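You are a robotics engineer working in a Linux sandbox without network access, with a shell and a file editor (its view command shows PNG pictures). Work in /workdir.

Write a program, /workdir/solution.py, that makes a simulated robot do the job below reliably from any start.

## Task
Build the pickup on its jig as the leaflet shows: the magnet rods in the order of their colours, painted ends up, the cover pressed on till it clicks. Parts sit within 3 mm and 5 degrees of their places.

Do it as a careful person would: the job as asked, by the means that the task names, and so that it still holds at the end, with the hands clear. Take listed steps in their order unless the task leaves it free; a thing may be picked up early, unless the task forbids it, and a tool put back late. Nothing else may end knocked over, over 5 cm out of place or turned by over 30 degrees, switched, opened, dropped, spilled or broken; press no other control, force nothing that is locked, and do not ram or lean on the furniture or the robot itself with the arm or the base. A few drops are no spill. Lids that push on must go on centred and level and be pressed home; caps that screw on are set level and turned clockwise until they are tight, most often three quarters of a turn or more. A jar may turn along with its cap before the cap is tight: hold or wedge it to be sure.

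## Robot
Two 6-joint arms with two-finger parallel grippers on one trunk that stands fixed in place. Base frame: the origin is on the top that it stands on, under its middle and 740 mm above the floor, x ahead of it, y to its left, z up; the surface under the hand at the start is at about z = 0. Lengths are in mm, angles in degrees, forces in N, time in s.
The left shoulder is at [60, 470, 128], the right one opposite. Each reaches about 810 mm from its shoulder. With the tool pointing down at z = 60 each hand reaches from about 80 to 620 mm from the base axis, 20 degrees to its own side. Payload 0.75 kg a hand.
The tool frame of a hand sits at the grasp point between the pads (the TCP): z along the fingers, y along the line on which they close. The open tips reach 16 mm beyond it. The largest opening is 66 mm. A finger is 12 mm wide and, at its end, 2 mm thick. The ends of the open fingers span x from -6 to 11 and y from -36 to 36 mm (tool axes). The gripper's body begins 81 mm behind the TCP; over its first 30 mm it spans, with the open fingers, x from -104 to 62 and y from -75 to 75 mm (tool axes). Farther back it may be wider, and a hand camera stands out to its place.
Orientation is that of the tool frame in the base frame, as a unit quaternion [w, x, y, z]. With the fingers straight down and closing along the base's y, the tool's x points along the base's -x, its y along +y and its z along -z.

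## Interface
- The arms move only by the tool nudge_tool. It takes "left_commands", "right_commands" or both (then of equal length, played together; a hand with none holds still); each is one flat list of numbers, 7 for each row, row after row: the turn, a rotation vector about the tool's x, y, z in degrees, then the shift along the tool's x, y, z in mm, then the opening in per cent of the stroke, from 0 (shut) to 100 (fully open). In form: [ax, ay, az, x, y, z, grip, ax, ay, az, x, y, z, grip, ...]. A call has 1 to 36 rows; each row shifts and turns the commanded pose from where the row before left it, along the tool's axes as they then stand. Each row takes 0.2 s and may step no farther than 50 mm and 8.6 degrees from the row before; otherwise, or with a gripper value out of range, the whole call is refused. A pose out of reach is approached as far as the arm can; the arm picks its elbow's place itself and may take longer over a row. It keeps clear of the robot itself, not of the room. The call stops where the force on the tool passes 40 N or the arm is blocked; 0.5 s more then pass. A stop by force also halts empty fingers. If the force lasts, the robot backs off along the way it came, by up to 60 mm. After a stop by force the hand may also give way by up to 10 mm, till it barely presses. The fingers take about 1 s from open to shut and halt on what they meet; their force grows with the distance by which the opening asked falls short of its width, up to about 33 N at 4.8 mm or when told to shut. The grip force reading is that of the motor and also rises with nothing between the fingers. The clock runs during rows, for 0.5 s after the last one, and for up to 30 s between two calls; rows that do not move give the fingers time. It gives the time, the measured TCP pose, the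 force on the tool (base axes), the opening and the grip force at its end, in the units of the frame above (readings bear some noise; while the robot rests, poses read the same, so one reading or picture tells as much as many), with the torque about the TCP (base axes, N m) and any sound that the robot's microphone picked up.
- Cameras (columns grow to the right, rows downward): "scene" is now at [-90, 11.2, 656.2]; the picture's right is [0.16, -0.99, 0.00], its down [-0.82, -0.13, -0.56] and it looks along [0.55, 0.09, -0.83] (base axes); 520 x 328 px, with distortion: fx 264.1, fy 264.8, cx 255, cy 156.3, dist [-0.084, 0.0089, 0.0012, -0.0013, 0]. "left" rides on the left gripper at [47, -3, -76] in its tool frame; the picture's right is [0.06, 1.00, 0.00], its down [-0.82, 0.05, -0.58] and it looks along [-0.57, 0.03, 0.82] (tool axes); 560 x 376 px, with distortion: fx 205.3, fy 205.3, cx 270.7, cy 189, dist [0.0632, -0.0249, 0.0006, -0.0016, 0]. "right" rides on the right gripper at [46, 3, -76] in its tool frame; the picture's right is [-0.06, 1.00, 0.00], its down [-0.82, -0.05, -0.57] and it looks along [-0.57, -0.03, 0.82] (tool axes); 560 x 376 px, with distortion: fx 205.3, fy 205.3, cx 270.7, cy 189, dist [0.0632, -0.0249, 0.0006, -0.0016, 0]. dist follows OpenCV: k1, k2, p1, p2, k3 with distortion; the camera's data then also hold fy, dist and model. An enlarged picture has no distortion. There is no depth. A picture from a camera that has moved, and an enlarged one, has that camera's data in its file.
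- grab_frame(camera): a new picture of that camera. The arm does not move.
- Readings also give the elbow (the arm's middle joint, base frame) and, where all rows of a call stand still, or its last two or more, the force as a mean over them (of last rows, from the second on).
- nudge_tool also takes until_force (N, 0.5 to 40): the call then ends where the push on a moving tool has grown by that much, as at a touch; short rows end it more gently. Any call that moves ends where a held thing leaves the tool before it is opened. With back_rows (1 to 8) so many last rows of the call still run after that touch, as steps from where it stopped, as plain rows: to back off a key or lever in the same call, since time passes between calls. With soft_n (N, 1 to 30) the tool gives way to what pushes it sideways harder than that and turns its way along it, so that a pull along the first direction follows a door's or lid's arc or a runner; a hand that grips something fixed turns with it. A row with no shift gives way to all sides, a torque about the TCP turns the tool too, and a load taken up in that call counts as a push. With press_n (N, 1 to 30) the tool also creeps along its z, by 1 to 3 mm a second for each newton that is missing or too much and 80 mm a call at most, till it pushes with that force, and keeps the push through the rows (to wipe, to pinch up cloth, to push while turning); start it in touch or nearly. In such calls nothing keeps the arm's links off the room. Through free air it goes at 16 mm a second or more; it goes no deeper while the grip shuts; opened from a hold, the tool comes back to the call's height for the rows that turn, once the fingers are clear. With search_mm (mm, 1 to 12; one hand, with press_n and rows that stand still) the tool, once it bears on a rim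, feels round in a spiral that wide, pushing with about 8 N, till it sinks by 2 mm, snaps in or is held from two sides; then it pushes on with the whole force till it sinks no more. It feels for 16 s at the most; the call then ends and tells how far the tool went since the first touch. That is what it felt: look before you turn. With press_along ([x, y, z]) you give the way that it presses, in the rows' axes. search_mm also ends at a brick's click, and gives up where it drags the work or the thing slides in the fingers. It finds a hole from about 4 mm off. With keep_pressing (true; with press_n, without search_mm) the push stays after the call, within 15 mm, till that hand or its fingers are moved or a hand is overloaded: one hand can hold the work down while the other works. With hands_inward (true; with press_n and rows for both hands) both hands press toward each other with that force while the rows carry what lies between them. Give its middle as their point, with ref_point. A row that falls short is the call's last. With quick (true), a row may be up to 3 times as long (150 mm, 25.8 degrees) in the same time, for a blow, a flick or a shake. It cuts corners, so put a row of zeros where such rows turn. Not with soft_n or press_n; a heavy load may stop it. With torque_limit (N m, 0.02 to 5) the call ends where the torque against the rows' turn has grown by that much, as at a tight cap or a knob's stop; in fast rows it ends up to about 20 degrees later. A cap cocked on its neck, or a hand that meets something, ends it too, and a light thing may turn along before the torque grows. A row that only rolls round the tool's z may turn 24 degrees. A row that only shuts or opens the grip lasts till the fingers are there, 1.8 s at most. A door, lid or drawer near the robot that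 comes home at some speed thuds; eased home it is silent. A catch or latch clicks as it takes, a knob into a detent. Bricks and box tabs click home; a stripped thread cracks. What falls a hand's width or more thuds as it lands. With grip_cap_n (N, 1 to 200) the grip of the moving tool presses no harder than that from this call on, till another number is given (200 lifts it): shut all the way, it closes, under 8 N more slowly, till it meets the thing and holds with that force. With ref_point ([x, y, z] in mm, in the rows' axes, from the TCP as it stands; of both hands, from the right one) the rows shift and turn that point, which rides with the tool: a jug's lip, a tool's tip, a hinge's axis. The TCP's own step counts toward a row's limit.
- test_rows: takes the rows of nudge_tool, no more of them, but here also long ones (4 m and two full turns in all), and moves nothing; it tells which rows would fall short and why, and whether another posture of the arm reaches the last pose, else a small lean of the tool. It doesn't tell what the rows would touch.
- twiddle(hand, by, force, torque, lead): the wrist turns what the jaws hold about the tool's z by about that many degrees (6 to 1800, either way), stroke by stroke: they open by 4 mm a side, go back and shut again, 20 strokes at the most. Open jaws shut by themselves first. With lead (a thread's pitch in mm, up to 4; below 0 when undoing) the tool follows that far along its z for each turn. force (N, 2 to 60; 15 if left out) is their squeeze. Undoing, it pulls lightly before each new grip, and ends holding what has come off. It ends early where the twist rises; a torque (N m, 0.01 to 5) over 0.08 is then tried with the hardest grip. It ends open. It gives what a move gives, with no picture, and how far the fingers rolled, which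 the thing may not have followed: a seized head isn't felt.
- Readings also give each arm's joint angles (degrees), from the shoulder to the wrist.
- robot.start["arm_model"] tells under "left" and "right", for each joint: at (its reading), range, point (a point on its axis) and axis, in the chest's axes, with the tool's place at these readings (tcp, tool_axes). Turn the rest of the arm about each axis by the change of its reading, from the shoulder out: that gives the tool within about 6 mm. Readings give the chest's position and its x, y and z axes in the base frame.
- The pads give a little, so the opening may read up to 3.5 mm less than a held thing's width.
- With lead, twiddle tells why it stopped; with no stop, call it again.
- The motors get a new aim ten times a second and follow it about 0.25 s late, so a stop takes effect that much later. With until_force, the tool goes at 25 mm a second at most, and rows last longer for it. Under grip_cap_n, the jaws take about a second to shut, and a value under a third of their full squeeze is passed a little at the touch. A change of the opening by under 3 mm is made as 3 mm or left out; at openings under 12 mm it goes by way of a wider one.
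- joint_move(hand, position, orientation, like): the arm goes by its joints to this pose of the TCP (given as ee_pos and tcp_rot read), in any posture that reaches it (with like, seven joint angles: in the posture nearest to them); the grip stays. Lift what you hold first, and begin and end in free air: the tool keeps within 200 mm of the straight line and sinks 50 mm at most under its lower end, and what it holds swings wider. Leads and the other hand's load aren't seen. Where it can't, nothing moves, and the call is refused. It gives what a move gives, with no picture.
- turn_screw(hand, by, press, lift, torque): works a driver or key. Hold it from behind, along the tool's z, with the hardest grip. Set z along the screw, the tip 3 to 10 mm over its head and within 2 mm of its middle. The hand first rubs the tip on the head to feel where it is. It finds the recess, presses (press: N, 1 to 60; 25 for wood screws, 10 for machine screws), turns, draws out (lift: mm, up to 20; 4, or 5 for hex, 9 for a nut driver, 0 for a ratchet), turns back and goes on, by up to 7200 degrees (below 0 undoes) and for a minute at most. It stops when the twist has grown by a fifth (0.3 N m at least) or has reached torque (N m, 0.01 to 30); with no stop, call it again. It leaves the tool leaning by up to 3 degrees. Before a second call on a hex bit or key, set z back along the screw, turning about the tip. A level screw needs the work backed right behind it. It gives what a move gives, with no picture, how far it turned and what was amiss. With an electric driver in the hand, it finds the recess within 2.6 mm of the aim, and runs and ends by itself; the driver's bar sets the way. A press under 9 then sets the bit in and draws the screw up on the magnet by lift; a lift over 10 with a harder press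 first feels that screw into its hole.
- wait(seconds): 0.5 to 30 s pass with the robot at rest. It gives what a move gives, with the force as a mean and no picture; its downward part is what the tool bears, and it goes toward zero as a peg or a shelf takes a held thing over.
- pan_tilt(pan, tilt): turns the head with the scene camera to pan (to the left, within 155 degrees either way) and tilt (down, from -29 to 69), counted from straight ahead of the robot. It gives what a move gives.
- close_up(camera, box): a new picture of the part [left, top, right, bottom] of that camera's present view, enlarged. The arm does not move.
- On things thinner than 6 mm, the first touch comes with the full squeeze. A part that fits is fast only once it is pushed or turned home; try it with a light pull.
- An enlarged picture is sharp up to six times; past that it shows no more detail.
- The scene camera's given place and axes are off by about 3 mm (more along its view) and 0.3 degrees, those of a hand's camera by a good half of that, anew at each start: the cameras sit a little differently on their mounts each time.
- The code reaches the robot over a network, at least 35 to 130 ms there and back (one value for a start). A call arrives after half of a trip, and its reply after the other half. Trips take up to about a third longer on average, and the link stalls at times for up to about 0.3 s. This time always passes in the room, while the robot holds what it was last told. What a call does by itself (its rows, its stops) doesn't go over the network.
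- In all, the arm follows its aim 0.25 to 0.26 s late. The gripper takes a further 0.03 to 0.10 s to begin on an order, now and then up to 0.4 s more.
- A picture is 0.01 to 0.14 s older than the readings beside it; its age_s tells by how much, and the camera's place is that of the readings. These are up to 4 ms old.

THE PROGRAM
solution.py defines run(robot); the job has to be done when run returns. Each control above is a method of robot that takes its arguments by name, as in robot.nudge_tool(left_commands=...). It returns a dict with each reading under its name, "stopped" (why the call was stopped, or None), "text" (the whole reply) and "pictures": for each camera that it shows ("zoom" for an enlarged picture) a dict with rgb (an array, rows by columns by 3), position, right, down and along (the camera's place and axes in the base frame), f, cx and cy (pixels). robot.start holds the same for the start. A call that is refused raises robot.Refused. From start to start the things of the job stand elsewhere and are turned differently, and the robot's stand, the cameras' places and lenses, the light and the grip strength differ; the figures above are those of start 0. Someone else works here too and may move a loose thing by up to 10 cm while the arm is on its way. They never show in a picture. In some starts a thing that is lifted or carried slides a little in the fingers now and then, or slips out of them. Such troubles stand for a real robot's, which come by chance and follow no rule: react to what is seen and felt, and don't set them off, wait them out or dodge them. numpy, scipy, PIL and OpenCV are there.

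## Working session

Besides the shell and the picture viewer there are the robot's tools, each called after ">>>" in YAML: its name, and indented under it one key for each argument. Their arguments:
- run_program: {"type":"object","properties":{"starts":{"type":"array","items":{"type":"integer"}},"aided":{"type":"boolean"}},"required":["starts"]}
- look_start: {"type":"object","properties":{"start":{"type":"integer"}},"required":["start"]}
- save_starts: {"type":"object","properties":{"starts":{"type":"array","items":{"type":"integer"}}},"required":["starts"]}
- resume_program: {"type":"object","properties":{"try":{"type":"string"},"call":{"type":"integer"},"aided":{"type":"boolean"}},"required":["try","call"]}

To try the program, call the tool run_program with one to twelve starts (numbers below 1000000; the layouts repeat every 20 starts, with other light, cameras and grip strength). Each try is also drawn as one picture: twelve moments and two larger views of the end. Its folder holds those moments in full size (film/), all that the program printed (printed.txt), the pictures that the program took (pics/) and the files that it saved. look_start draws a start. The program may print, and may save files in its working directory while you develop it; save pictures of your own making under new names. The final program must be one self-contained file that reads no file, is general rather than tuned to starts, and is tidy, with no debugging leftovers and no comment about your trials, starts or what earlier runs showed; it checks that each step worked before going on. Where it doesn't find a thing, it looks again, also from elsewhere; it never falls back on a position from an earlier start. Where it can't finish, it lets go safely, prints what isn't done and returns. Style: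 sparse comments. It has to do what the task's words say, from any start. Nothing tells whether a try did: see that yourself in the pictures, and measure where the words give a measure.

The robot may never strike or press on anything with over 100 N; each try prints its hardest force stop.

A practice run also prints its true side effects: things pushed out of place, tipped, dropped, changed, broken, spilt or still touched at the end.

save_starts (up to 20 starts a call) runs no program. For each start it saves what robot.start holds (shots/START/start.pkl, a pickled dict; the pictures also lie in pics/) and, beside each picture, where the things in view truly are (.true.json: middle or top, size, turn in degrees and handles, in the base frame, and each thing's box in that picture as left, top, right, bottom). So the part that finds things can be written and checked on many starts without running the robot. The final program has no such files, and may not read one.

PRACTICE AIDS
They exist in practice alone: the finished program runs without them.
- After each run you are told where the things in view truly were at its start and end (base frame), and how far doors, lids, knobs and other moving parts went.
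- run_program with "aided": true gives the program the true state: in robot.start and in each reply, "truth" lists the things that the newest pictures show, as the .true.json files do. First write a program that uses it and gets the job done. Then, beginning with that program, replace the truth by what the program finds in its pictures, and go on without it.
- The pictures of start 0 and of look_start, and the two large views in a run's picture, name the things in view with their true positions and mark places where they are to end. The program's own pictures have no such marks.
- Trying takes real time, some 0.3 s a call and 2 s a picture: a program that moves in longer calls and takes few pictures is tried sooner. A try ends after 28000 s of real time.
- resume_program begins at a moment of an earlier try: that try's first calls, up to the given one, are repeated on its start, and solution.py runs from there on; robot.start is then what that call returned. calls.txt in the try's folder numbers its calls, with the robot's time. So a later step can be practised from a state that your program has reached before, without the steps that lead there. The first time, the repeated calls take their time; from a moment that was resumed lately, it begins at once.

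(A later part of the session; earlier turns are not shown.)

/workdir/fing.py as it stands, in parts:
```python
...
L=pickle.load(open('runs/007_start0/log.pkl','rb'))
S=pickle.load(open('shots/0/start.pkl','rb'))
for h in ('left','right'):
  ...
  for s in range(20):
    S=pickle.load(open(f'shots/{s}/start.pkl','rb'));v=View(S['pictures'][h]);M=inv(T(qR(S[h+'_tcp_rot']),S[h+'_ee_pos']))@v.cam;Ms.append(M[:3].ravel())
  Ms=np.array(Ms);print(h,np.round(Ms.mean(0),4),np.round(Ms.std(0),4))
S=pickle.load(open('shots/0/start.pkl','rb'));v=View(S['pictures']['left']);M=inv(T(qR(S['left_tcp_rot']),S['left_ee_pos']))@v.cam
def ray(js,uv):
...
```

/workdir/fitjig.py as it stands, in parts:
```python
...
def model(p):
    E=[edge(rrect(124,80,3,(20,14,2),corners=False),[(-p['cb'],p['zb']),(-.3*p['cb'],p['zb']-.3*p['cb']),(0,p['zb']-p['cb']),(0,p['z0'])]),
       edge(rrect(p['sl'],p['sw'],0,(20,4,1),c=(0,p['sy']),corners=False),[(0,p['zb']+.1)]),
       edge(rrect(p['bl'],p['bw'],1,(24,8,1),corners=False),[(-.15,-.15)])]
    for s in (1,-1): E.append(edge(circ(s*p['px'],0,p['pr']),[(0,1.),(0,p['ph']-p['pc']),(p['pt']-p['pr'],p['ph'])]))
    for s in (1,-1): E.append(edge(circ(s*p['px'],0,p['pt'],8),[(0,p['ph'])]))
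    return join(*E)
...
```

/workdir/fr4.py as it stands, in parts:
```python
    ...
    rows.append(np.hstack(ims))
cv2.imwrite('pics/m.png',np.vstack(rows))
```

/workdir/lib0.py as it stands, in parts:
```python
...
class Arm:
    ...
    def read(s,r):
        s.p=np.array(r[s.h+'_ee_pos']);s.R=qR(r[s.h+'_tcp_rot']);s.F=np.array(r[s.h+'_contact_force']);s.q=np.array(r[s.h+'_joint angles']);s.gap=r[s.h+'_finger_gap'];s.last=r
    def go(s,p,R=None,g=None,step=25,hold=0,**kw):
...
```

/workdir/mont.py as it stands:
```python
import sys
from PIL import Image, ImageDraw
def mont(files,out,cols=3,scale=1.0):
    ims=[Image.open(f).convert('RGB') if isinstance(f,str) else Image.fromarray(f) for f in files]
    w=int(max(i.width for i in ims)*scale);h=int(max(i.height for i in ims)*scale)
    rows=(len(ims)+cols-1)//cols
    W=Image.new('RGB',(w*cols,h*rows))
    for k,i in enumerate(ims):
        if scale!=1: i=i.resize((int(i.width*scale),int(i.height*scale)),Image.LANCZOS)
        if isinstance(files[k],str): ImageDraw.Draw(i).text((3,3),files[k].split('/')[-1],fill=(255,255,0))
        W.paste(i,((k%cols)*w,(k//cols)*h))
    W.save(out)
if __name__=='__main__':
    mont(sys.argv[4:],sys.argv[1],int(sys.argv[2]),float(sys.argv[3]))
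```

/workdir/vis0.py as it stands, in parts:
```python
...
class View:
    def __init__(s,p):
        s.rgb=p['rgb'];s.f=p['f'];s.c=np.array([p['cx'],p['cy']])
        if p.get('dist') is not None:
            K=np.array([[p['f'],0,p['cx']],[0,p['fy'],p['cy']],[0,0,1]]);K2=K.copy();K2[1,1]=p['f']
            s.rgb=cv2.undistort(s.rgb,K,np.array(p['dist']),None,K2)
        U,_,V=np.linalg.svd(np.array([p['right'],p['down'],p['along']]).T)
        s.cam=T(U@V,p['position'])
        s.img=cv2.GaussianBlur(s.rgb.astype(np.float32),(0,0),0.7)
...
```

```bash
cd /workdir && df -h . | tail -1 && du -sh runs && mkdir -p src && cat > src/a_geo.py <<'E'
"""Builds a single-coil pickup on its jig: plate, bobbin, six magnet rods, cover."""
import cv2
import numpy as np
from scipy.optimize import least_squares
from scipy.spatial.transform import Rotation


# ---------------------------------------------------------------- geometry (mm, degrees)

def rot(v):
    return cv2.Rodrigues(np.radians(np.asarray(v, float)))[0]


def rotvec(R):
    return Rotation.from_matrix(R).as_rotvec(degrees=True)


def frame(R=np.eye(3), p=(0, 0, 0)):
    M = np.eye(4)
    M[:3, :3], M[:3, 3] = R, p
    return M


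def shift(x=0., y=0., z=0.):
    return frame(p=(x, y, z))


def turn(x=0., y=0., z=0.):
    return frame(rot((x, y, z)))


def twist(v):
    return frame(rot(v[3:]), v[:3])


def untwist(M):
    return np.r_[M[:3, 3], rotvec(M[:3, :3])]


def inv(M):
    return frame(M[:3, :3].T, -M[:3, :3].T @ M[:3, 3])


def at(M, P):
    return np.asarray(P, float) @ M[:3, :3].T + M[:3, 3]


def norm(v):
    return np.linalg.norm(v, axis=-1)


def unit(v):
    return v / np.maximum(norm(v), 1e-9)[..., None]


def heading(M):
    return np.degrees(np.arctan2(M[1, 0], M[0, 0]))


def lean(M):
    return np.degrees(np.arccos(np.clip(M[2, 2], -1, 1)))


def level(M):
    return shift(*M[:3, 3]) @ turn(z=heading(M))


class Failed(Exception):
    pass

E
cat > src/c_vis.py <<'E'

# ---------------------------------------------------------------- edge models

def outline(length, width, radius, counts=(24, 6, 4), centre=(0, 0)):
    points, normals = [], []
    for side in (1, -1):
        for t in (np.arange(counts[0]) + .5) / counts[0] * 2 - 1:
            points.append([t * (length / 2 - radius - .5), side * width / 2])
            normals.append([0, side])
        for t in (np.arange(counts[1]) + .5) / max(counts[1], 1) * 2 - 1:
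            points.append([side * length / 2, t * max(width / 2 - radius - .5, .3)])
            normals.append([side, 0])
    for d in arc(0, 0, 1, 4 * counts[2])[1]:
        points.append(np.sign(d) * [length / 2 - radius, width / 2 - radius] + radius * d)
        normals.append(d)
    return np.array(points) + centre, np.array(normals, float)


def arc(x, y, radius, count=16, start=0., end=360.):
    a = np.radians(start + (np.arange(count) + .5) / max(count, 1) * (end - start))
    normals = np.c_[np.cos(a), np.sin(a)]
    return normals * radius + [x, y], normals


def rim(curve, profile, hole=False, polarity=0):
    """Edge samples of a plane curve swept along a profile of (offset, z); the outermost one in the picture counts."""
    points, normals = curve
    count = len(points)
    profile = (list(profile) + [profile[-1]] * 4)[:4]
    out = np.c_[normals, np.zeros(count)]
    return dict(P=np.stack([np.c_[points + normals * o, np.full(count, z)] for o, z in profile], 1), N=out,
                T=np.cross([0, 0, 1], out), side=np.full(count, -1 if hole else 1), pol=np.full(count, polarity))


def line(a, b, count, out, polarity=0):
    a, b = np.array(a, float), np.array(b, float)
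    points = a + (b - a) * ((np.arange(count) + .5) / count)[:, None]
    return dict(P=np.repeat(points[:, None], 4, 1), N=np.tile(np.array(out, float), (count, 1)),
                T=np.tile(unit(b - a), (count, 1)), side=np.ones(count), pol=np.full(count, polarity))


def join(*models):
    return {key: np.concatenate([m[key] for m in models]) for key in models[0]}


def finger_corners(gap, side):
    return (FINGER + [0, gap / 2, 0]) * [1, side, 1]


def finger_model(gap):
    edges = []
    for side in (1, -1):
        outer, edge, front, back, heel = finger_corners(gap, side)
        edges += [line(front + .1 * (back - front), back - .1 * (back - front), 10, (0, -side, 0), 1),
                  line(back + .03 * (heel - back), back + .5 * (heel - back), 14, (0, -side, 0), 1),
                  line(edge + .03 * (outer - edge), edge + .5 * (outer - edge), 14, (1, 0, 0), 1)]
    return join(*edges)


# ---------------------------------------------------------------- pictures

class View:
    """An undistorted picture with its camera's pose and the regions that the fingers hide."""

    def __init__(self, picture):
        self.rgb, self.f = picture['rgb'], picture['f']
        self.centre = np.array([picture['cx'], picture['cy']])
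        if picture.get('dist') is not None:
            lens = np.array([[self.f, 0, picture['cx']], [0, picture['fy'], picture['cy']], [0, 0, 1]])
            square = lens.copy()
            square[1, 1] = self.f
            self.rgb = cv2.undistort(self.rgb, lens, np.array(picture['dist'], float), None, square)
        U, _, V = np.linalg.svd(np.array([picture[k] for k in ('right', 'down', 'along')], float).T)
        self.cam = frame(U @ V, picture['position'])
        self.img = cv2.GaussianBlur(self.rgb.astype(np.float32), (0, 0), .7)
        self.size = np.array(self.rgb.shape[1::-1])
        self.hidden = np.zeros(self.rgb.shape[:2], np.uint8)
        self.blocks = []

    def project(self, P):
        Q = at(inv(self.cam), P)
        return Q[..., :2] / np.maximum(Q[..., 2:], 1.) * self.f + self.centre

    def ray(self, uv):
        d = (np.asarray(uv, float) - self.centre) / self.f
        return np.concatenate([d, np.ones(d.shape[:-1] + (1,))], -1) @ self.cam[:3, :3].T

    def on_plane(self, uv, z):
        d = self.ray(uv)
        return self.cam[:3, 3] + d * (z - self.cam[2, 3]) / np.minimum(d[..., 2:], -1e-3)

    def scale(self, P):
        return self.f / np.maximum(at(inv(self.cam), P)[..., 2], 1.)

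    def sample(self, uv, img=None):
        uv = uv.astype(np.float32)
        return cv2.remap(self.img if img is None else img, uv[..., 0], uv[..., 1], cv2.INTER_CUBIC,
                         borderMode=cv2.BORDER_REPLICATE)

    def hide_fingers(self, tool, gap):
        for side in (1, -1):
            uv = self.project(at(tool, finger_corners(gap, side)))
            far = [uv[4] + 20 * (uv[4] - uv[3]), uv[0] + 20 * (uv[0] - uv[1])]
            cv2.fillPoly(self.hidden, [np.vstack([uv, far]).round().astype(np.int32)], 1)
        self.hidden = cv2.dilate(self.hidden, np.ones((7, 7), np.uint8))

    def shows(self, uv):
        ij = np.clip(uv, 0, self.size - 1).astype(int)
        return ((uv > 3) & (uv < self.size - 4)).all(-1) & (self.hidden[ij[..., 1], ij[..., 0]] == 0)

    def blocked(self, P, blocks):
        """Which points lie behind one of the boxes (pose, low corner, high corner)."""
        behind = np.zeros(len(P), bool)
        for M, low, high in blocks:
            eye = at(inv(M), self.cam[:3, 3])
            d = at(inv(M), P) - eye + 1e-9
            t = np.sort([(np.array(low) - eye) / d, (np.array(high) - eye) / d], axis=0)
            enter, leave = t[0].max(1), t[1].min(1)
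            behind |= (enter < leave) & (enter > 0) & (enter < .99)
        return behind

    def layout(self, model, M, own=()):
        """Where the model's edges should lie: model points, pixels, normals, visibility."""
        P = at(M, model['P'])
        uv = self.project(P)
        along = self.project(P[:, 0] + .1 * model['T'] @ M[:3, :3].T) - uv[:, 0]
        out = self.project(P[:, 0] + .1 * model['N'] @ M[:3, :3].T) - uv[:, 0]
        n = unit(np.c_[along[:, 1], -along[:, 0]])
        n *= np.where((n * out).sum(1) < 0, -1, 1)[:, None]
        pick = np.arange(len(n)), np.argmax((uv * n[:, None]).sum(2) * model['side'][:, None], 1)
        seen = self.shows(uv[pick]) & ~self.blocked(P[pick], self.blocks + [(M, *box) for box in own])
        return model['P'][pick], uv[pick], n, seen

    def edges(self, uv, n, polarity, reach):
        """Distance along each normal to the most likely edge."""
        s = np.arange(-reach - 1, reach + 1.01, .5)
        profile = self.sample(uv[:, None] + s[None, :, None] * n[:, None])
        step, s = profile[:, 2:] - profile[:, :-2], s[1:-1]
        power = np.where(polarity[:, None] * step.sum(2) < 0, 0, norm(step))
        k = np.clip(np.argmax(power * np.exp(-.5 * (s / reach) ** 2), 1), 1, len(s) - 2)
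        a, b, c = (power[np.arange(len(k)), k + d] for d in (-1, 0, 1))
        found = (b >= a) & (b >= c) & (b > 2.5)
        return np.where(found, s[k] + .25 * (a - c) / np.minimum(a - 2 * b + c, -1e-6), 0), found


def fit(view, model, M, sigma, own=(), reaches=(8, 6, 4, 3, 2, 2), prior=None):
    """Moves the pose till the model's edges lie on the picture's; gives the share of edges that agree."""
    prior = M if prior is None else prior
    stiffness = 1 / np.array(sigma, float) ** 2
    for reach in reaches:
        P, uv, n, seen = view.layout(model, M, own)
        d, found = view.edges(uv, n, model['pol'], reach)
        use = seen & found
        P, target, n = P[use], (uv + d[:, None] * n)[use], n[use]
        for _ in range(4):
            C = inv(view.cam) @ M
            Q = at(C, P)
            r = ((target - view.project(at(M, P))) * n).sum(1)
            g = np.c_[n, -(n * Q[:, :2]).sum(1) / Q[:, 2]] * (view.f / Q[:, 2:]) @ C[:3, :3]
            J = np.c_[g, np.radians(np.cross(P, g))]
            w = 1 / (1 + (r / max(.5, reach / 4)) ** 2) ** 2
            M = M @ twist(np.linalg.solve(J.T @ (J * w[:, None]) + np.diag(stiffness),
                                          J.T @ (w * r) + stiffness * untwist(inv(M) @ prior)))
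    return M, (np.abs(r) < 1).sum() / max(seen.sum(), .2 * len(seen))


def slide(view, model, poses, radius, own=(), step=3):
    """Slides each candidate pose across the picture to where the edge directions match best."""
    small = cv2.GaussianBlur(view.img, (0, 0), step * .5)[::step, ::step]
    gx, gy = (cv2.Sobel(small, cv2.CV_32F, *d, scale=.125) for d in ((1, 0), (0, 1)))
    energy = ((gx * gx + gy * gy).sum(2) + 25) * (1 + 99. * view.hidden[::step, ::step])
    r = max(int(radius / step), 1)
    a, b = (np.pad(cv2.GaussianBlur(x.sum(2) / energy, (0, 0), .8), 2 * r + 1) for x in (gx * gx - gy * gy, 2 * gx * gy))
    best = -np.inf, None
    for M in poses:
        _, uv, n, seen = view.layout(model, M, own)
        score = np.zeros((2 * r + 1, 2 * r + 1))
        for (i, j), (nx, ny) in zip((uv[seen] / step).round().astype(int) + r + 1, n[seen]):
            window = np.s_[j:j + 2 * r + 1, i:i + 2 * r + 1]
            score += (nx * nx - ny * ny) * a[window] + 2 * nx * ny * b[window]
        j, i = np.unravel_index(score.argmax(), score.shape)
        if score[j, i] > best[0]:
            offset = view.cam[:3, :2] @ [i - r, j - r] * step / view.scale(M[:3, 3])
            best = score[j, i], shift(*offset) @ M
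    return best[1]

E
cat > dv.py <<'E'
import pickle,json,glob,sys
import numpy as np, cv2
np.set_printoptions(precision=2,suppress=True,linewidth=200)
def load(*names):
    g={}
    exec(''.join(open(f'src/{n}').read() for n in names),g);return g
def pic(path):
    p=json.load(open(path.replace('.png','.json')));p['rgb']=cv2.imread(path)[...,::-1].copy();return p
def qR(q):
    from scipy.spatial.transform import Rotation as Rot
    return Rot.from_quat([q[1],q[2],q[3],q[0]]).as_matrix()
def overlay(v,model,M,own=(),k=1,im=None):
    P,uv,n,seen=v.layout(model,M,own);d,f=v.edges(uv,n,model['pol'],2)
    if im is None: im=cv2.resize(v.rgb,None,fx=k,fy=k,interpolation=cv2.INTER_CUBIC)
    for p,s,ok in zip(uv,seen,f&(np.abs(d)<1)):
        if s: cv2.circle(im,tuple(int(round(x*16)) for x in ((p+.5)*k-.5)),16,(0,255,0) if ok else (255,0,255),-1,cv2.LINE_AA,4)
    return im
from mont import mont
E
cat > fing2.py <<'E'
from dv import *
G=load('a_geo.py','c_vis.py');globals().update(G)
S=pickle.load(open('shots/0/start.pkl','rb'));M=inv(frame(qR(S['left_tcp_rot']),S['left_ee_pos']))@View(S['pictures']['left']).cam
vs=[(View(pic('runs/007_start0/pics/054_zoom.png')),66),(View(pic('runs/006_start0/pics/074_zoom.png')),6.1),(View(pic('runs/007_start0/pics/006_zoom.png')),66),(View(pic('runs/007_start0/pics/030_zoom.png')),66),(View(pic('runs/006_start0/pics/073_left.png')),6.1)]
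for v,g in vs: v.cam=M
def F(x): return np.array([[x[0],x[1],-30],[x[2],x[3],x[4]],[x[2],0,x[4]],[x[5],0,x[4]],[x[6],0,-55]])
x=np.array([22,25,9.7,1.6,17.3,0,-11.5,-1.65,0,0.])
# manual init for the outer edge
def res0(y):
    o=[]
    for (v,g),pts,side in ((vs[0],[(98,176.5),(0,209)],-1),(vs[1],[(181,110.6),(0,169.4)],-1),(vs[1],[(293,118.5),(559,231)],1)):
        z=x.copy();z[[0,1,3]]=y;G['FINGER']=F(z);uv=v.project(finger_corners(g,side)+[0,x[7],0]);n=unit(uv[0]-uv[1])[::-1]*[1,-1]
        o+=[(np.array(p)-uv[1])@n for p in pts]
    return o
r=least_squares(res0,x[[0,1,3]]);x[[0,1,3]]=r.x;print(r.x,r.fun)
for reach in (8,6,4,3,2,2):
    G['FINGER']=F(x);obs=[]
    for v,g in vs:
        gg=g+(x[8] if g<10 else 0);m=finger_model(gg);P,uv,n,seen=v.layout(m,shift(0,x[7],0));d,f=v.edges(uv,n,m['pol'],reach);obs.append((uv+d[:,None]*n,n,seen&f))
    def res(x):
        G['FINGER']=F(x)
        return np.concatenate([((v.project(finger_model(g+(x[8] if g<10 else 0))['P'][:,0]+[0,x[7],0])-t)*n).sum(1)[u] for (v,g),(t,n,u) in zip(vs,obs)]+[x[9:]])
    r=least_squares(res,x,loss='cauchy',f_scale=max(.4,reach/4));x=r.x
print(x,np.median(np.abs(r.fun)));G['FINGER']=F(x)
ims=[overlay(v,finger_model(g+(x[8] if g<10 else 0)),shift(0,x[7],0)) for v,g in vs]
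O={}
for h in ('left','right'):
  O[h]=[]
  for s in range(20):
    S=pickle.load(open(f'shots/{s}/start.pkl','rb'));v=View(S['pictures'][h]);v.cam=inv(frame(qR(S[h+'_tcp_rot']),S[h+'_ee_pos']))@v.cam
    m=finger_model(S[h+'_finger_gap']);W,q=fit(v,m,np.eye(4),(3,3,3,.01,.01,.01));O[h].append(np.r_[W[:3,3],q,v.cam[:3,3]])
  O[h]=np.array(O[h]);print(h,O[h].mean(0),O[h].std(0));print(O[h][:6])
ims.append(overlay(v,m,W));mont(ims,'pics/m.png',3)
E
python3 fing2.py
```

```text
/dev/vda        252G  1.9G   80G   3% /
449M	runs
[-9.92e+07  2.63e+08  1.42e+00] [ 1.54  2.45 -1.52  2.66  0.33  2.67]
[-9.92e+07  2.63e+08 -4.27e+03  1.42e+00  1.78e+01 -4.51e-01 -1.34e+01 -1.85e+00  6.84e-01  0.00e+00] 0.22047799825667913
left [ -0.45  -0.44   0.08   0.89  46.42  -2.82 -76.49] [1.14 0.97 0.2  0.08 0.36 0.44 0.17]
[[  0.62  -1.83  -0.11   0.89  46.51  -3.26 -76.33]
 [  0.42  -0.17  -0.07   0.89  46.32  -2.35 -76.61]
 [ -0.37   1.21   0.07   0.82  46.51  -2.46 -76.5 ]
 [ -1.21  -0.43   0.21   0.79  46.2   -2.63 -76.43]
 [  0.28  -0.16  -0.05   0.89  46.41  -3.51 -76.89]
 [  0.71   0.36  -0.13   0.86  46.11  -2.41 -76.21]]
right [ -0.35  -0.14   0.06   0.89  46.55   2.61 -76.35] [1.71 1.42 0.3  0.05 0.69 0.88 0.15]
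[[  0.59   0.52  -0.1    0.93  46.44   3.54 -76.42]
 [  3.08  -2.22  -0.55   0.89  47.26   1.9  -76.49]
 [  0.09  -1.4   -0.02   0.82  46.05   1.89 -76.29]
 [ -0.36   0.75   0.06   0.82  47.8    2.96 -76.09]
 [  0.05   0.77  -0.01   0.86  45.23   3.68 -76.43]
 [  2.11  -1.22  -0.38   0.89  47.15   2.04 -76.4 ]]
```

View /workdir/pics/m.png

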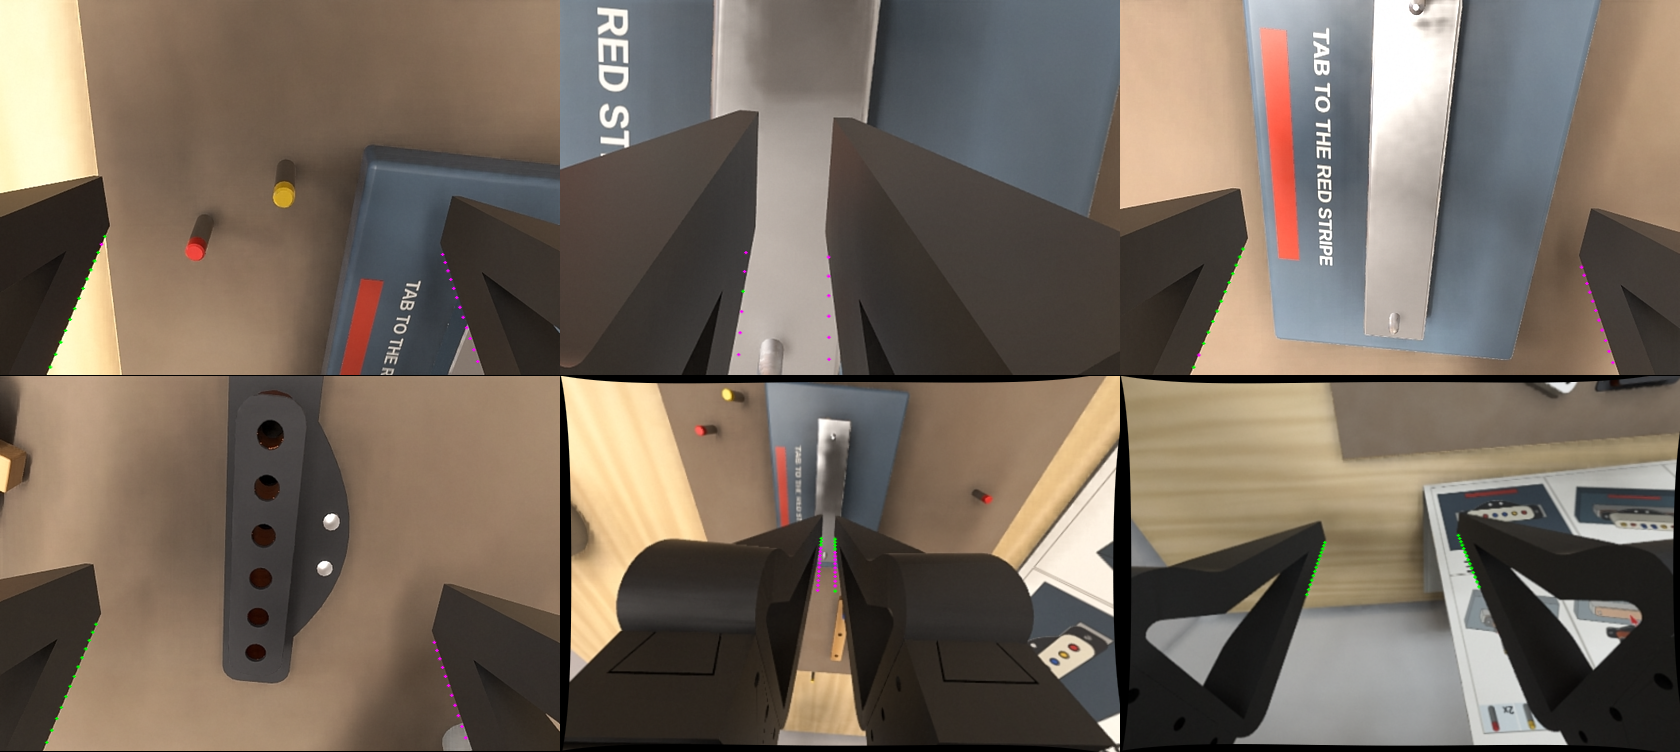

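```bash
cd /workdir && cat > fing2.py <<'E'
from dv import *
G=load('a_geo.py','c_vis.py');globals().update(G)
S=pickle.load(open('shots/0/start.pkl','rb'));M=inv(frame(qR(S['left_tcp_rot']),S['left_ee_pos']))@View(S['pictures']['left']).cam
vs=[(View(pic('runs/007_start0/pics/054_zoom.png')),66),(View(pic('runs/006_start0/pics/074_zoom.png')),6.1),(View(pic('runs/007_start0/pics/006_zoom.png')),66),(View(pic('runs/007_start0/pics/030_zoom.png')),66),(View(pic('runs/006_start0/pics/073_left.png')),6.1)]
for v,g in vs: v.cam=M
def F(x): return np.array([[x[0],x[1],-30],[x[2],x[3]+x[7],x[4]],[x[2],x[7],x[4]],[x[5],x[7],x[4]],[x[6],x[8],-55]])
x=np.array([22,25,9.7,1.6,17.3,0,-11.5,0,0.5, 0,-1.65,0,0,0,0.]);x0=x.copy()
def res0(y):
    o=[]
    for (v,g),pts,side in ((vs[0],[(98,176.5),(0,209)],-1),(vs[1],[(181,110.6),(0,169.4)],-1),(vs[1],[(293,118.5),(559,231)],1)):
        z=x.copy();z[[0,1,3]]=y;G['FINGER']=F(z);uv=v.project(finger_corners(g,side)+[0,x[10],0]);n=unit(uv[0]-uv[1])[::-1]*[1,-1]
        o+=[(np.array(p)-uv[1])@n for p in pts]
    return np.r_[o,(y-x[[0,1,3]])*.1]
r=least_squares(res0,x[[0,1,3]]);x[[0,1,3]]=r.x;print(r.x,r.fun)
wt=np.r_[[.05]*9,10,.05,10,2,2,2]
for reach in (8,8,6,4,3,2,2):
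    G['FINGER']=F(x);obs=[]
    for v,g in vs:
        m=finger_model(g);P,uv,n,seen=v.layout(m,twist(x[9:]));d,f=v.edges(uv,n,m['pol'],reach);obs.append((uv+d[:,None]*n,n,seen&f))
    def res(x):
        G['FINGER']=F(x)
        return np.concatenate([((v.project(at(twist(x[9:]),finger_model(g)['P'][:,0]))-t)*n).sum(1)[u] for (v,g),(t,n,u) in zip(vs,obs)]+[(x-x0)*wt])
    r=least_squares(res,x,loss='cauchy',f_scale=max(.4,reach/4));x=r.x
print(x,np.median(np.abs(r.fun)));G['FINGER']=F(x);print(F(x))
ims=[overlay(v,finger_model(g),twist(x[9:])) for v,g in vs]
O={}
for h in ('left','right'):
  O[h]=[]
  for s in range(20):
    S=pickle.load(open(f'shots/{s}/start.pkl','rb'));v=View(S['pictures'][h]);v.cam=inv(frame(qR(S[h+'_tcp_rot']),S[h+'_ee_pos']))@v.cam
    m=finger_model(S[h+'_finger_gap']);W,q=fit(v,m,np.eye(4),(3,3,3,.1,.1,.1));O[h].append(np.r_[W[:3,3],q,v.cam[:3,3]])
  O[h]=np.array(O[h]);print(h,O[h].mean(0),O[h].std(0));print(O[h][:6])
ims.append(overlay(v,m,W));mont(ims,'pics/m.png',3)
E
python3 fing2.py
```

```text
[ 1.   70.1   1.46] [ 1.41  8.07 -1.33  0.94  0.16  3.21 -2.1   4.51 -0.01]
[ 47.49 -31.46  -0.48   7.87  15.87  -0.59 -26.51  -0.01   7.34  -0.    -1.62   0.     0.17  -0.    -0.07] 0.16348894029313618
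[[ 47.49 -31.46 -30.  ]
 [ -0.48   7.85  15.87]
 [ -0.48  -0.01  15.87]
 [ -0.59  -0.01  15.87]
 [-26.51   7.34 -55.  ]]
left [ -0.7   -0.22  -0.66   0.56  46.42  -2.82 -76.49] [1.29 0.87 2.23 0.08 0.36 0.44 0.17]
[[  0.3   -1.8    0.32   0.59  46.51  -3.26 -76.33]
 [  0.09  -0.03  -0.1    0.62  46.32  -2.35 -76.61]
 [ -1.07   1.27  -2.82   0.61  46.51  -2.46 -76.5 ]
 [ -2.04  -0.21  -1.73   0.5   46.2   -2.63 -76.43]
 [ -0.37  -0.04  -1.71   0.51  46.41  -3.51 -76.89]
 [ -0.14   0.47  -2.9    0.63  46.11  -2.41 -76.21]]
right [ -0.39  -0.19  -1.76   0.59  46.55   2.61 -76.35] [1.46 1.12 2.16 0.08 0.69 0.88 0.15]
[[  0.07   0.41  -1.27   0.61  46.44   3.54 -76.42]
 [  2.08  -2.34  -4.65   0.62  47.26   1.9  -76.49]
 [ -0.6   -1.54  -2.03   0.59  46.05   1.89 -76.29]
 [ -0.68   0.6    0.89   0.41  47.8    2.96 -76.09]
 [ -0.39   0.59  -0.69   0.63  45.23   3.68 -76.43]
 [  1.51  -1.32  -2.37   0.64  47.15   2.04 -76.4 ]]
```

View /workdir/pics/m.png

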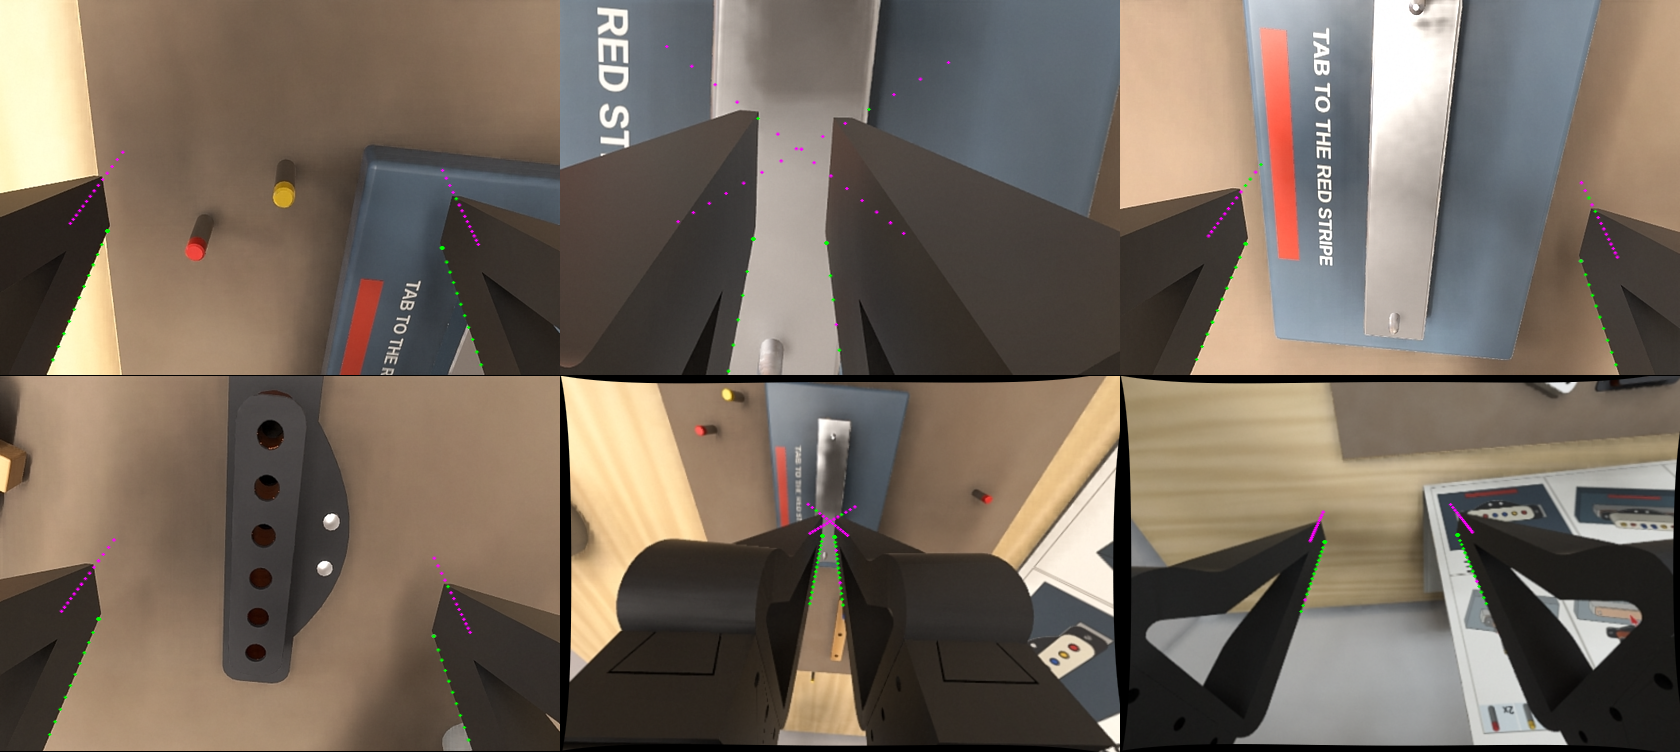

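```bash
cd /workdir && sed -i 's/(0,209)/(0,192.5)/; s/-11.5,0,0.5, 0/-26,0,7.3, 0/; s/17.3,0,-26/16,-.5,-26/; s/x=np.array(\[22,25,9.7/x=np.array([22,25,10/' fing2.py && python3 fing2.py
```

```text
[19.51 22.15  2.06] [ 1.3   0.21 -0.78  0.17 -0.36  0.15 -0.25 -0.28  0.05]
[ 19.39  22.23   9.84   1.77  17.36  -0.15 -25.7   -0.11   6.92  -0.    -1.64  -0.     0.19   0.02  -0.07] 0.09490014358574514
[[ 19.39  22.23 -30.  ]
 [  9.84   1.66  17.36]
 [  9.84  -0.11  17.36]
 [ -0.15  -0.11  17.36]
 [-25.7    6.92 -55.  ]]
left [ -1.16  -0.32  -1.94   0.81  46.42  -2.82 -76.49] [1.11 1.01 1.59 0.15 0.36 0.44 0.17]
[[  0.19  -1.8   -0.28   0.91  46.51  -3.26 -76.33]
 [ -0.24  -0.07  -1.53   0.83  46.32  -2.35 -76.61]
 [ -1.36   1.27  -4.18   0.87  46.51  -2.46 -76.5 ]
 [ -0.34   0.5   -1.48   0.37  46.2   -2.63 -76.43]
 [ -0.45  -0.05  -1.7    0.86  46.41  -3.51 -76.89]
 [ -0.21   0.52  -3.02   0.86  46.11  -2.41 -76.21]]
right [ -0.96  -0.21  -1.61   0.88  46.55   2.61 -76.35] [1.49 1.42 1.93 0.13 0.69 0.88 0.15]
[[ -0.18   0.4   -2.6    0.96  46.44   3.54 -76.42]
 [  2.04  -2.35  -4.64   0.91  47.26   1.9  -76.49]
 [ -0.74  -1.55  -2.57   0.96  46.05   1.89 -76.29]
 [ -0.87   0.62   0.06   0.83  47.8    2.96 -76.09]
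 [ -0.54   0.61  -1.18   0.93  45.23   3.68 -76.43]
 [  1.16  -1.33  -3.88   0.87  47.15   2.04 -76.4 ]]
```

View /workdir/pics/m.png

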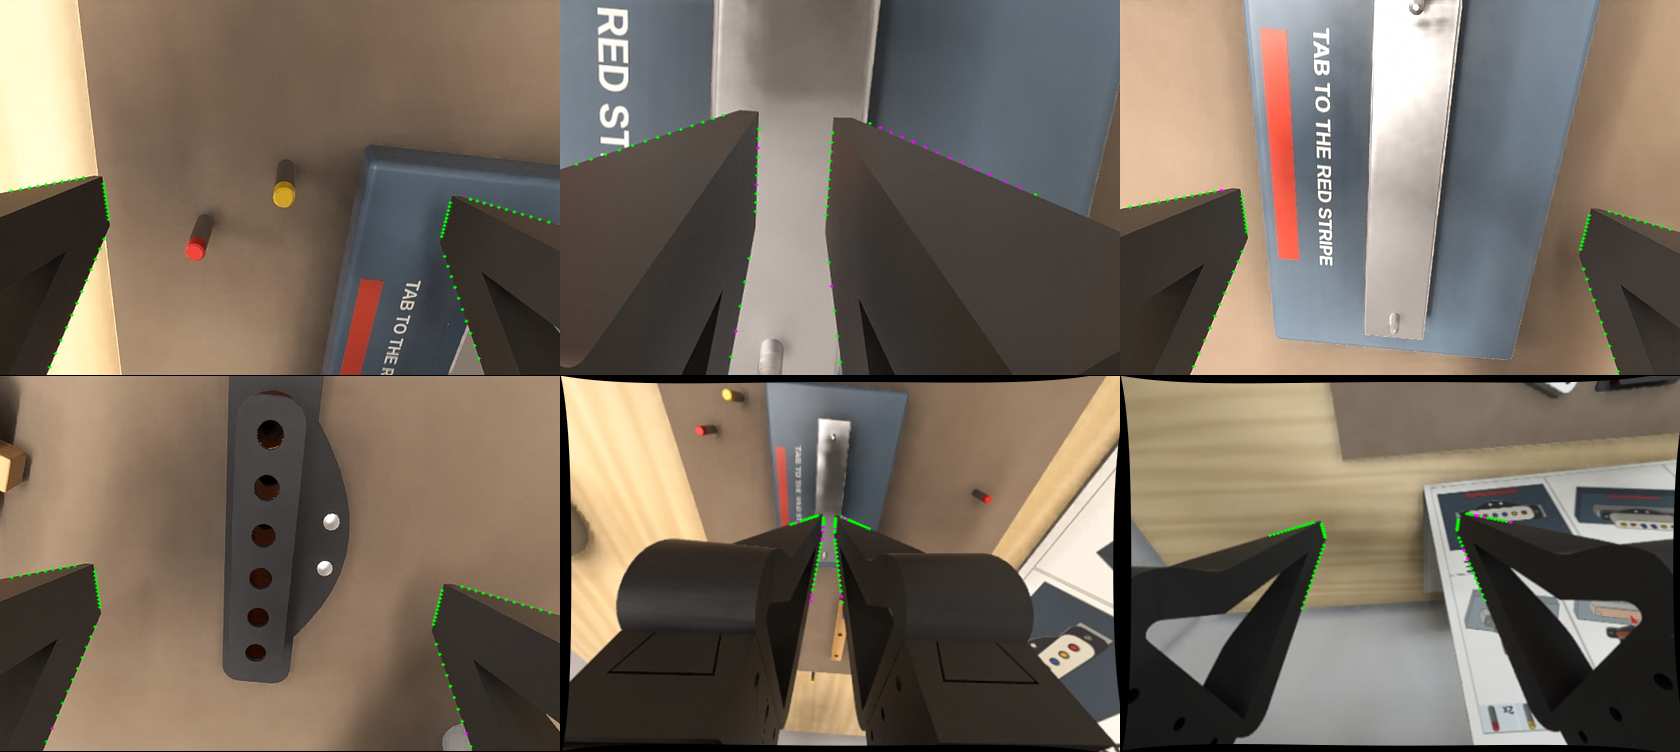

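```bash
cd /workdir
python3 - <<'E'
import pickle,json,numpy as np
S=pickle.load(open('shots/0/start.pkl','rb'))
for h in ('left','right'): print(S['arm_model'][h])
L=pickle.load(open('runs/012_start12/log.pkl','rb'))
t=L[0]['truth'];print(type(t));print(t if not isinstance(t,dict) else {k:v for k,v in t.items()})
import glob
for s in range(20):
    f=glob.glob(f'runs/00[45]_start{s}/truth.json')[0];t=json.load(open(f))
    t=t['things'] if isinstance(t,dict) else t
    g=lambda n:[tuple(int(v) for v in x['centre'][:2]) for x in t if n in x['name']]
    print(s,'jig',g('jig'),'bob',g('bobbin'),'cov',g('cover'),'R',g('short'),'Y',g('medium'),'leaf',g('leaflet'))
E
```

```text
{'at': [49.8, 5.8, 0.0, 74.28, 0.13, 101.19, 49.6], 'range': [[-175.0, 175.0], [-104.0, 70.0], [0.0, 0.0], [2.0, 178.0], [-175.0, 175.0], [-105.0, 126.0], [-175.0, 175.0]], 'point': [[60.0, 470.0, -48.0], [60.0, 470.0, 0.0], [60.0, 470.0, 0.0], [117.8, 401.6, 292.5], [245.0, 251.1, 326.9], [308.6, 175.9, 344.2], [306.9, 177.5, 239.4]], 'axis': [[0.0, 0.0, -1.0], [0.7638, 0.6455, 0.0], [0.0, 0.0, 0.0], [0.7638, 0.6455, 0.0], [-0.6358, 0.7524, -0.1722], [0.7641, 0.6452, -0.0023], [0.0161, -0.0154, 0.9998]], 'slides': [False, False, False, False, False, False, False], 'tcp': [305.4, 179.0, 144.5], 'tool_axes': [[-0.9999, 0.003, 0.0153], [0.0033, 0.9999, 0.0154], [-0.0153, 0.0154, -0.9998]]}
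{'at': [62.95, 38.04, 0.0, 27.15, 0.06, 116.17, 62.51], 'range': [[-175.0, 175.0], [-104.0, 70.0], [0.0, 0.0], [2.0, 178.0], [-175.0, 175.0], [-105.0, 126.0], [-175.0, 175.0]], 'point': [[60.0, -470.0, -48.0], [60.0, -470.0, 0.0], [60.0, -470.0, 0.0], [165.4, -263.6, 199.6], [248.0, -101.9, 283.5], [289.2, -21.0, 325.4], [288.0, -23.2, 220.7]], 'axis': [[0.0, 0.0, 1.0], [-0.8906, 0.4547, 0.0], [0.0, 0.0, 0.0], [-0.8906, 0.4547, 0.0], [0.4128, 0.8085, 0.4195], [-0.8908, 0.4543, 0.001], [-0.0118, -0.0209, -0.9997]], 'slides': [False, False, False, False, False, False, False], 'tcp': [287.0, -25.2, 125.8], 'tool_axes': [[-0.9999, -0.0073, 0.0111], [-0.0075, 0.9998, -0.0208], [-0.011, -0.0208, -0.9997]]}
<class 'list'>
[{'name': 'copper base plate', 'centre': [130.0, 160.0, 19.0], 'size': [88.0, 20.0, 2.0], 'yaw': -90.0, 'tilt': 0, 'foot_top_z': [18.0, 20.0]}, {'name': 'wound bobbin', 'centre': [301.0, 49.0, 17.0], 'size': [88.0, 30.0, 15.0], 'yaw': -152.0, 'tilt': 0, 'foot_top_z': [9.0, 24.0]}, {'name': 'short magnet rod', 'centre': [250.0, -232.0, 18.0], 'size': [5.0, 5.0, 18.0], 'yaw': -71.0, 'tilt': 0, 'foot_top_z': [9.0, 27.0]}, {'name': 'medium magnet rod', 'centre': [180.0, -95.0, 19.0], 'size': [5.0, 5.0, 20.0], 'yaw': 110.0, 'tilt': 0, 'foot_top_z': [9.0, 29.0]}, {'name': 'long magnet rod', 'centre': [200.0, -130.0, 20.0], 'size': [5.0, 5.0, 21.0], 'yaw': -90.0, 'tilt': 0, 'foot_top_z': [9.0, 30.0]}, {'name': 'white pickup cover', 'centre': [295.0, 131.0, 16.0], 'size': [71.0, 19.0, 14.0], 'yaw': 127.0, 'tilt': 0, 'foot_top_z': [9.0, 23.0]}, {'name': 'pickup leaflet', 'centre': [464.0, -2.0, 133.0], 'size': [420.0, 193.0, 265.0], 'yaw': -89.0, 'tilt': 0, 'foot_top_z': [0.0, 265.0]}, {'name': 'pickup jig', 'centre': [175.0, -10.0, 26.0], 'size': [124.0, 80.0, 34.0],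 'yaw': -90.0, 'tilt': 0, 'foot_top_z': [9.0, 43.0]}, {'name': 'brown parts board', 'centre': [195.0, -10.0, 9.0], 'size': [560.0, 260.0, 18.0], 'yaw': -90.0, 'tilt': 0, 'foot_top_z': [0.0, 18.0]}]
0 jig [(275, 40)] bob [(309, 248)] cov [(413, 196)] R [(195, 75), (383, 50)] Y [(216, 93), (269, -249)] leaf [(560, 40)]
1 jig [(175, 40)] bob [(295, 79)] cov [(196, 256)] R [(253, -39), (261, -228)] Y [(112, -105), (56, -230)] leaf [(463, 27)]
2 jig [(275, 40)] bob [(306, 241)] cov [(391, -87)] R [(406, 137), (201, -48)] Y [(218, 41), (228, -224)] leaf [(546, 75)]
3 jig [(175, 40)] bob [(274, 241)] cov [(296, 160)] R [(255, -151), (180, -130)] Y [(76, -86), (91, -254)] leaf [(454, 102)]
4 jig [(275, 40)] bob [(288, 255)] cov [(366, -83)] R [(211, 147), (392, 139)] Y [(205, 103), (76, -148)] leaf [(558, 11)]
5 jig [(175, 40)] bob [(202, 204)] cov [(285, 255)] R [(271, 82), (255, -253)] Y [(283, -225), (165, -158)] leaf [(450, 97)]
6 jig [(275, 40)] bob [(371, 111)] cov [(376, 246)] R [(347, -59), (181, -21)] Y [(199, -118), (334, -200)] leaf [(551, 29)]
7 jig [(175, 40)] bob [(315, 6)] cov [(332, 258)] R [(278, 177), (85, 13)] Y [(113, 23), (138, -203)] leaf [(460, 40)]
8 jig [(275, -10)] bob [(377, -73)] cov [(407, 92)] R [(397, -206), (280, -163)] Y [(188, 78), (320, -200)] leaf [(559, -38)]
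9 jig [(275, 40)] bob [(374, -45)] cov [(295, 148)] R [(360, 54), (219, -105)] Y [(267, -156), (193, -92)] leaf [(544, -8)]
10 jig [(225, 40)] bob [(322, 139)] cov [(349, 257)] R [(385, 18), (141, -24)] Y [(162, -72), (119, -195)] leaf [(515, 31)]
11 jig [(225, -60)] bob [(350, -59)] cov [(326, -157)] R [(237, 23), (167, -59)] Y [(165, -21), (275, -245)] leaf [(507, -21)]
12 jig [(175, -10)] bob [(301, 49)] cov [(295, 131)] R [(250, -232), (152, -152)] Y [(180, -95), (113, -265)] leaf [(464, -2)]
13 jig [(175, -10)] bob [(195, 160)] cov [(289, 111)] R [(295, -44), (100, 98)] Y [(82, -119), (66, -257)] leaf [(451, -131)]
14 jig [(175, 40)] bob [(270, 179)] cov [(281, -12)] R [(227, -44), (335, -245)] Y [(283, -193)] leaf [(463, 70)]
15 jig [(275, -10)] bob [(407, 0)] cov [(385, 84)] R [(398, -80), (157, -171)] Y [(377, -250), (232, -266)] leaf [(560, -10)]
16 jig [(225, -10)] bob [(320, 1)] cov [(341, 213)] R [(322, -77), (205, -120)] Y [(155, -84), (131, -216)] leaf [(497, -39)]
17 jig [(275, 40)] bob [(399, -75)] cov [(388, 152)] R [(410, 59), (211, -120)] Y [(190, -23), (152, -244)] leaf [(560, 40)]
18 jig [(175, 40)] bob [(275, 17)] cov [(322, 256)] R [(204, 120), (98, -109)] Y [(51, 206), (75, -204)] leaf [(460, 40)]
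19 jig [(175, -10)] bob [(261, 46)] cov [(256, -63)] R [(241, -127), (97, 1)] Y [(155, 96), (73, -279)] leaf [(454, 27)]
```

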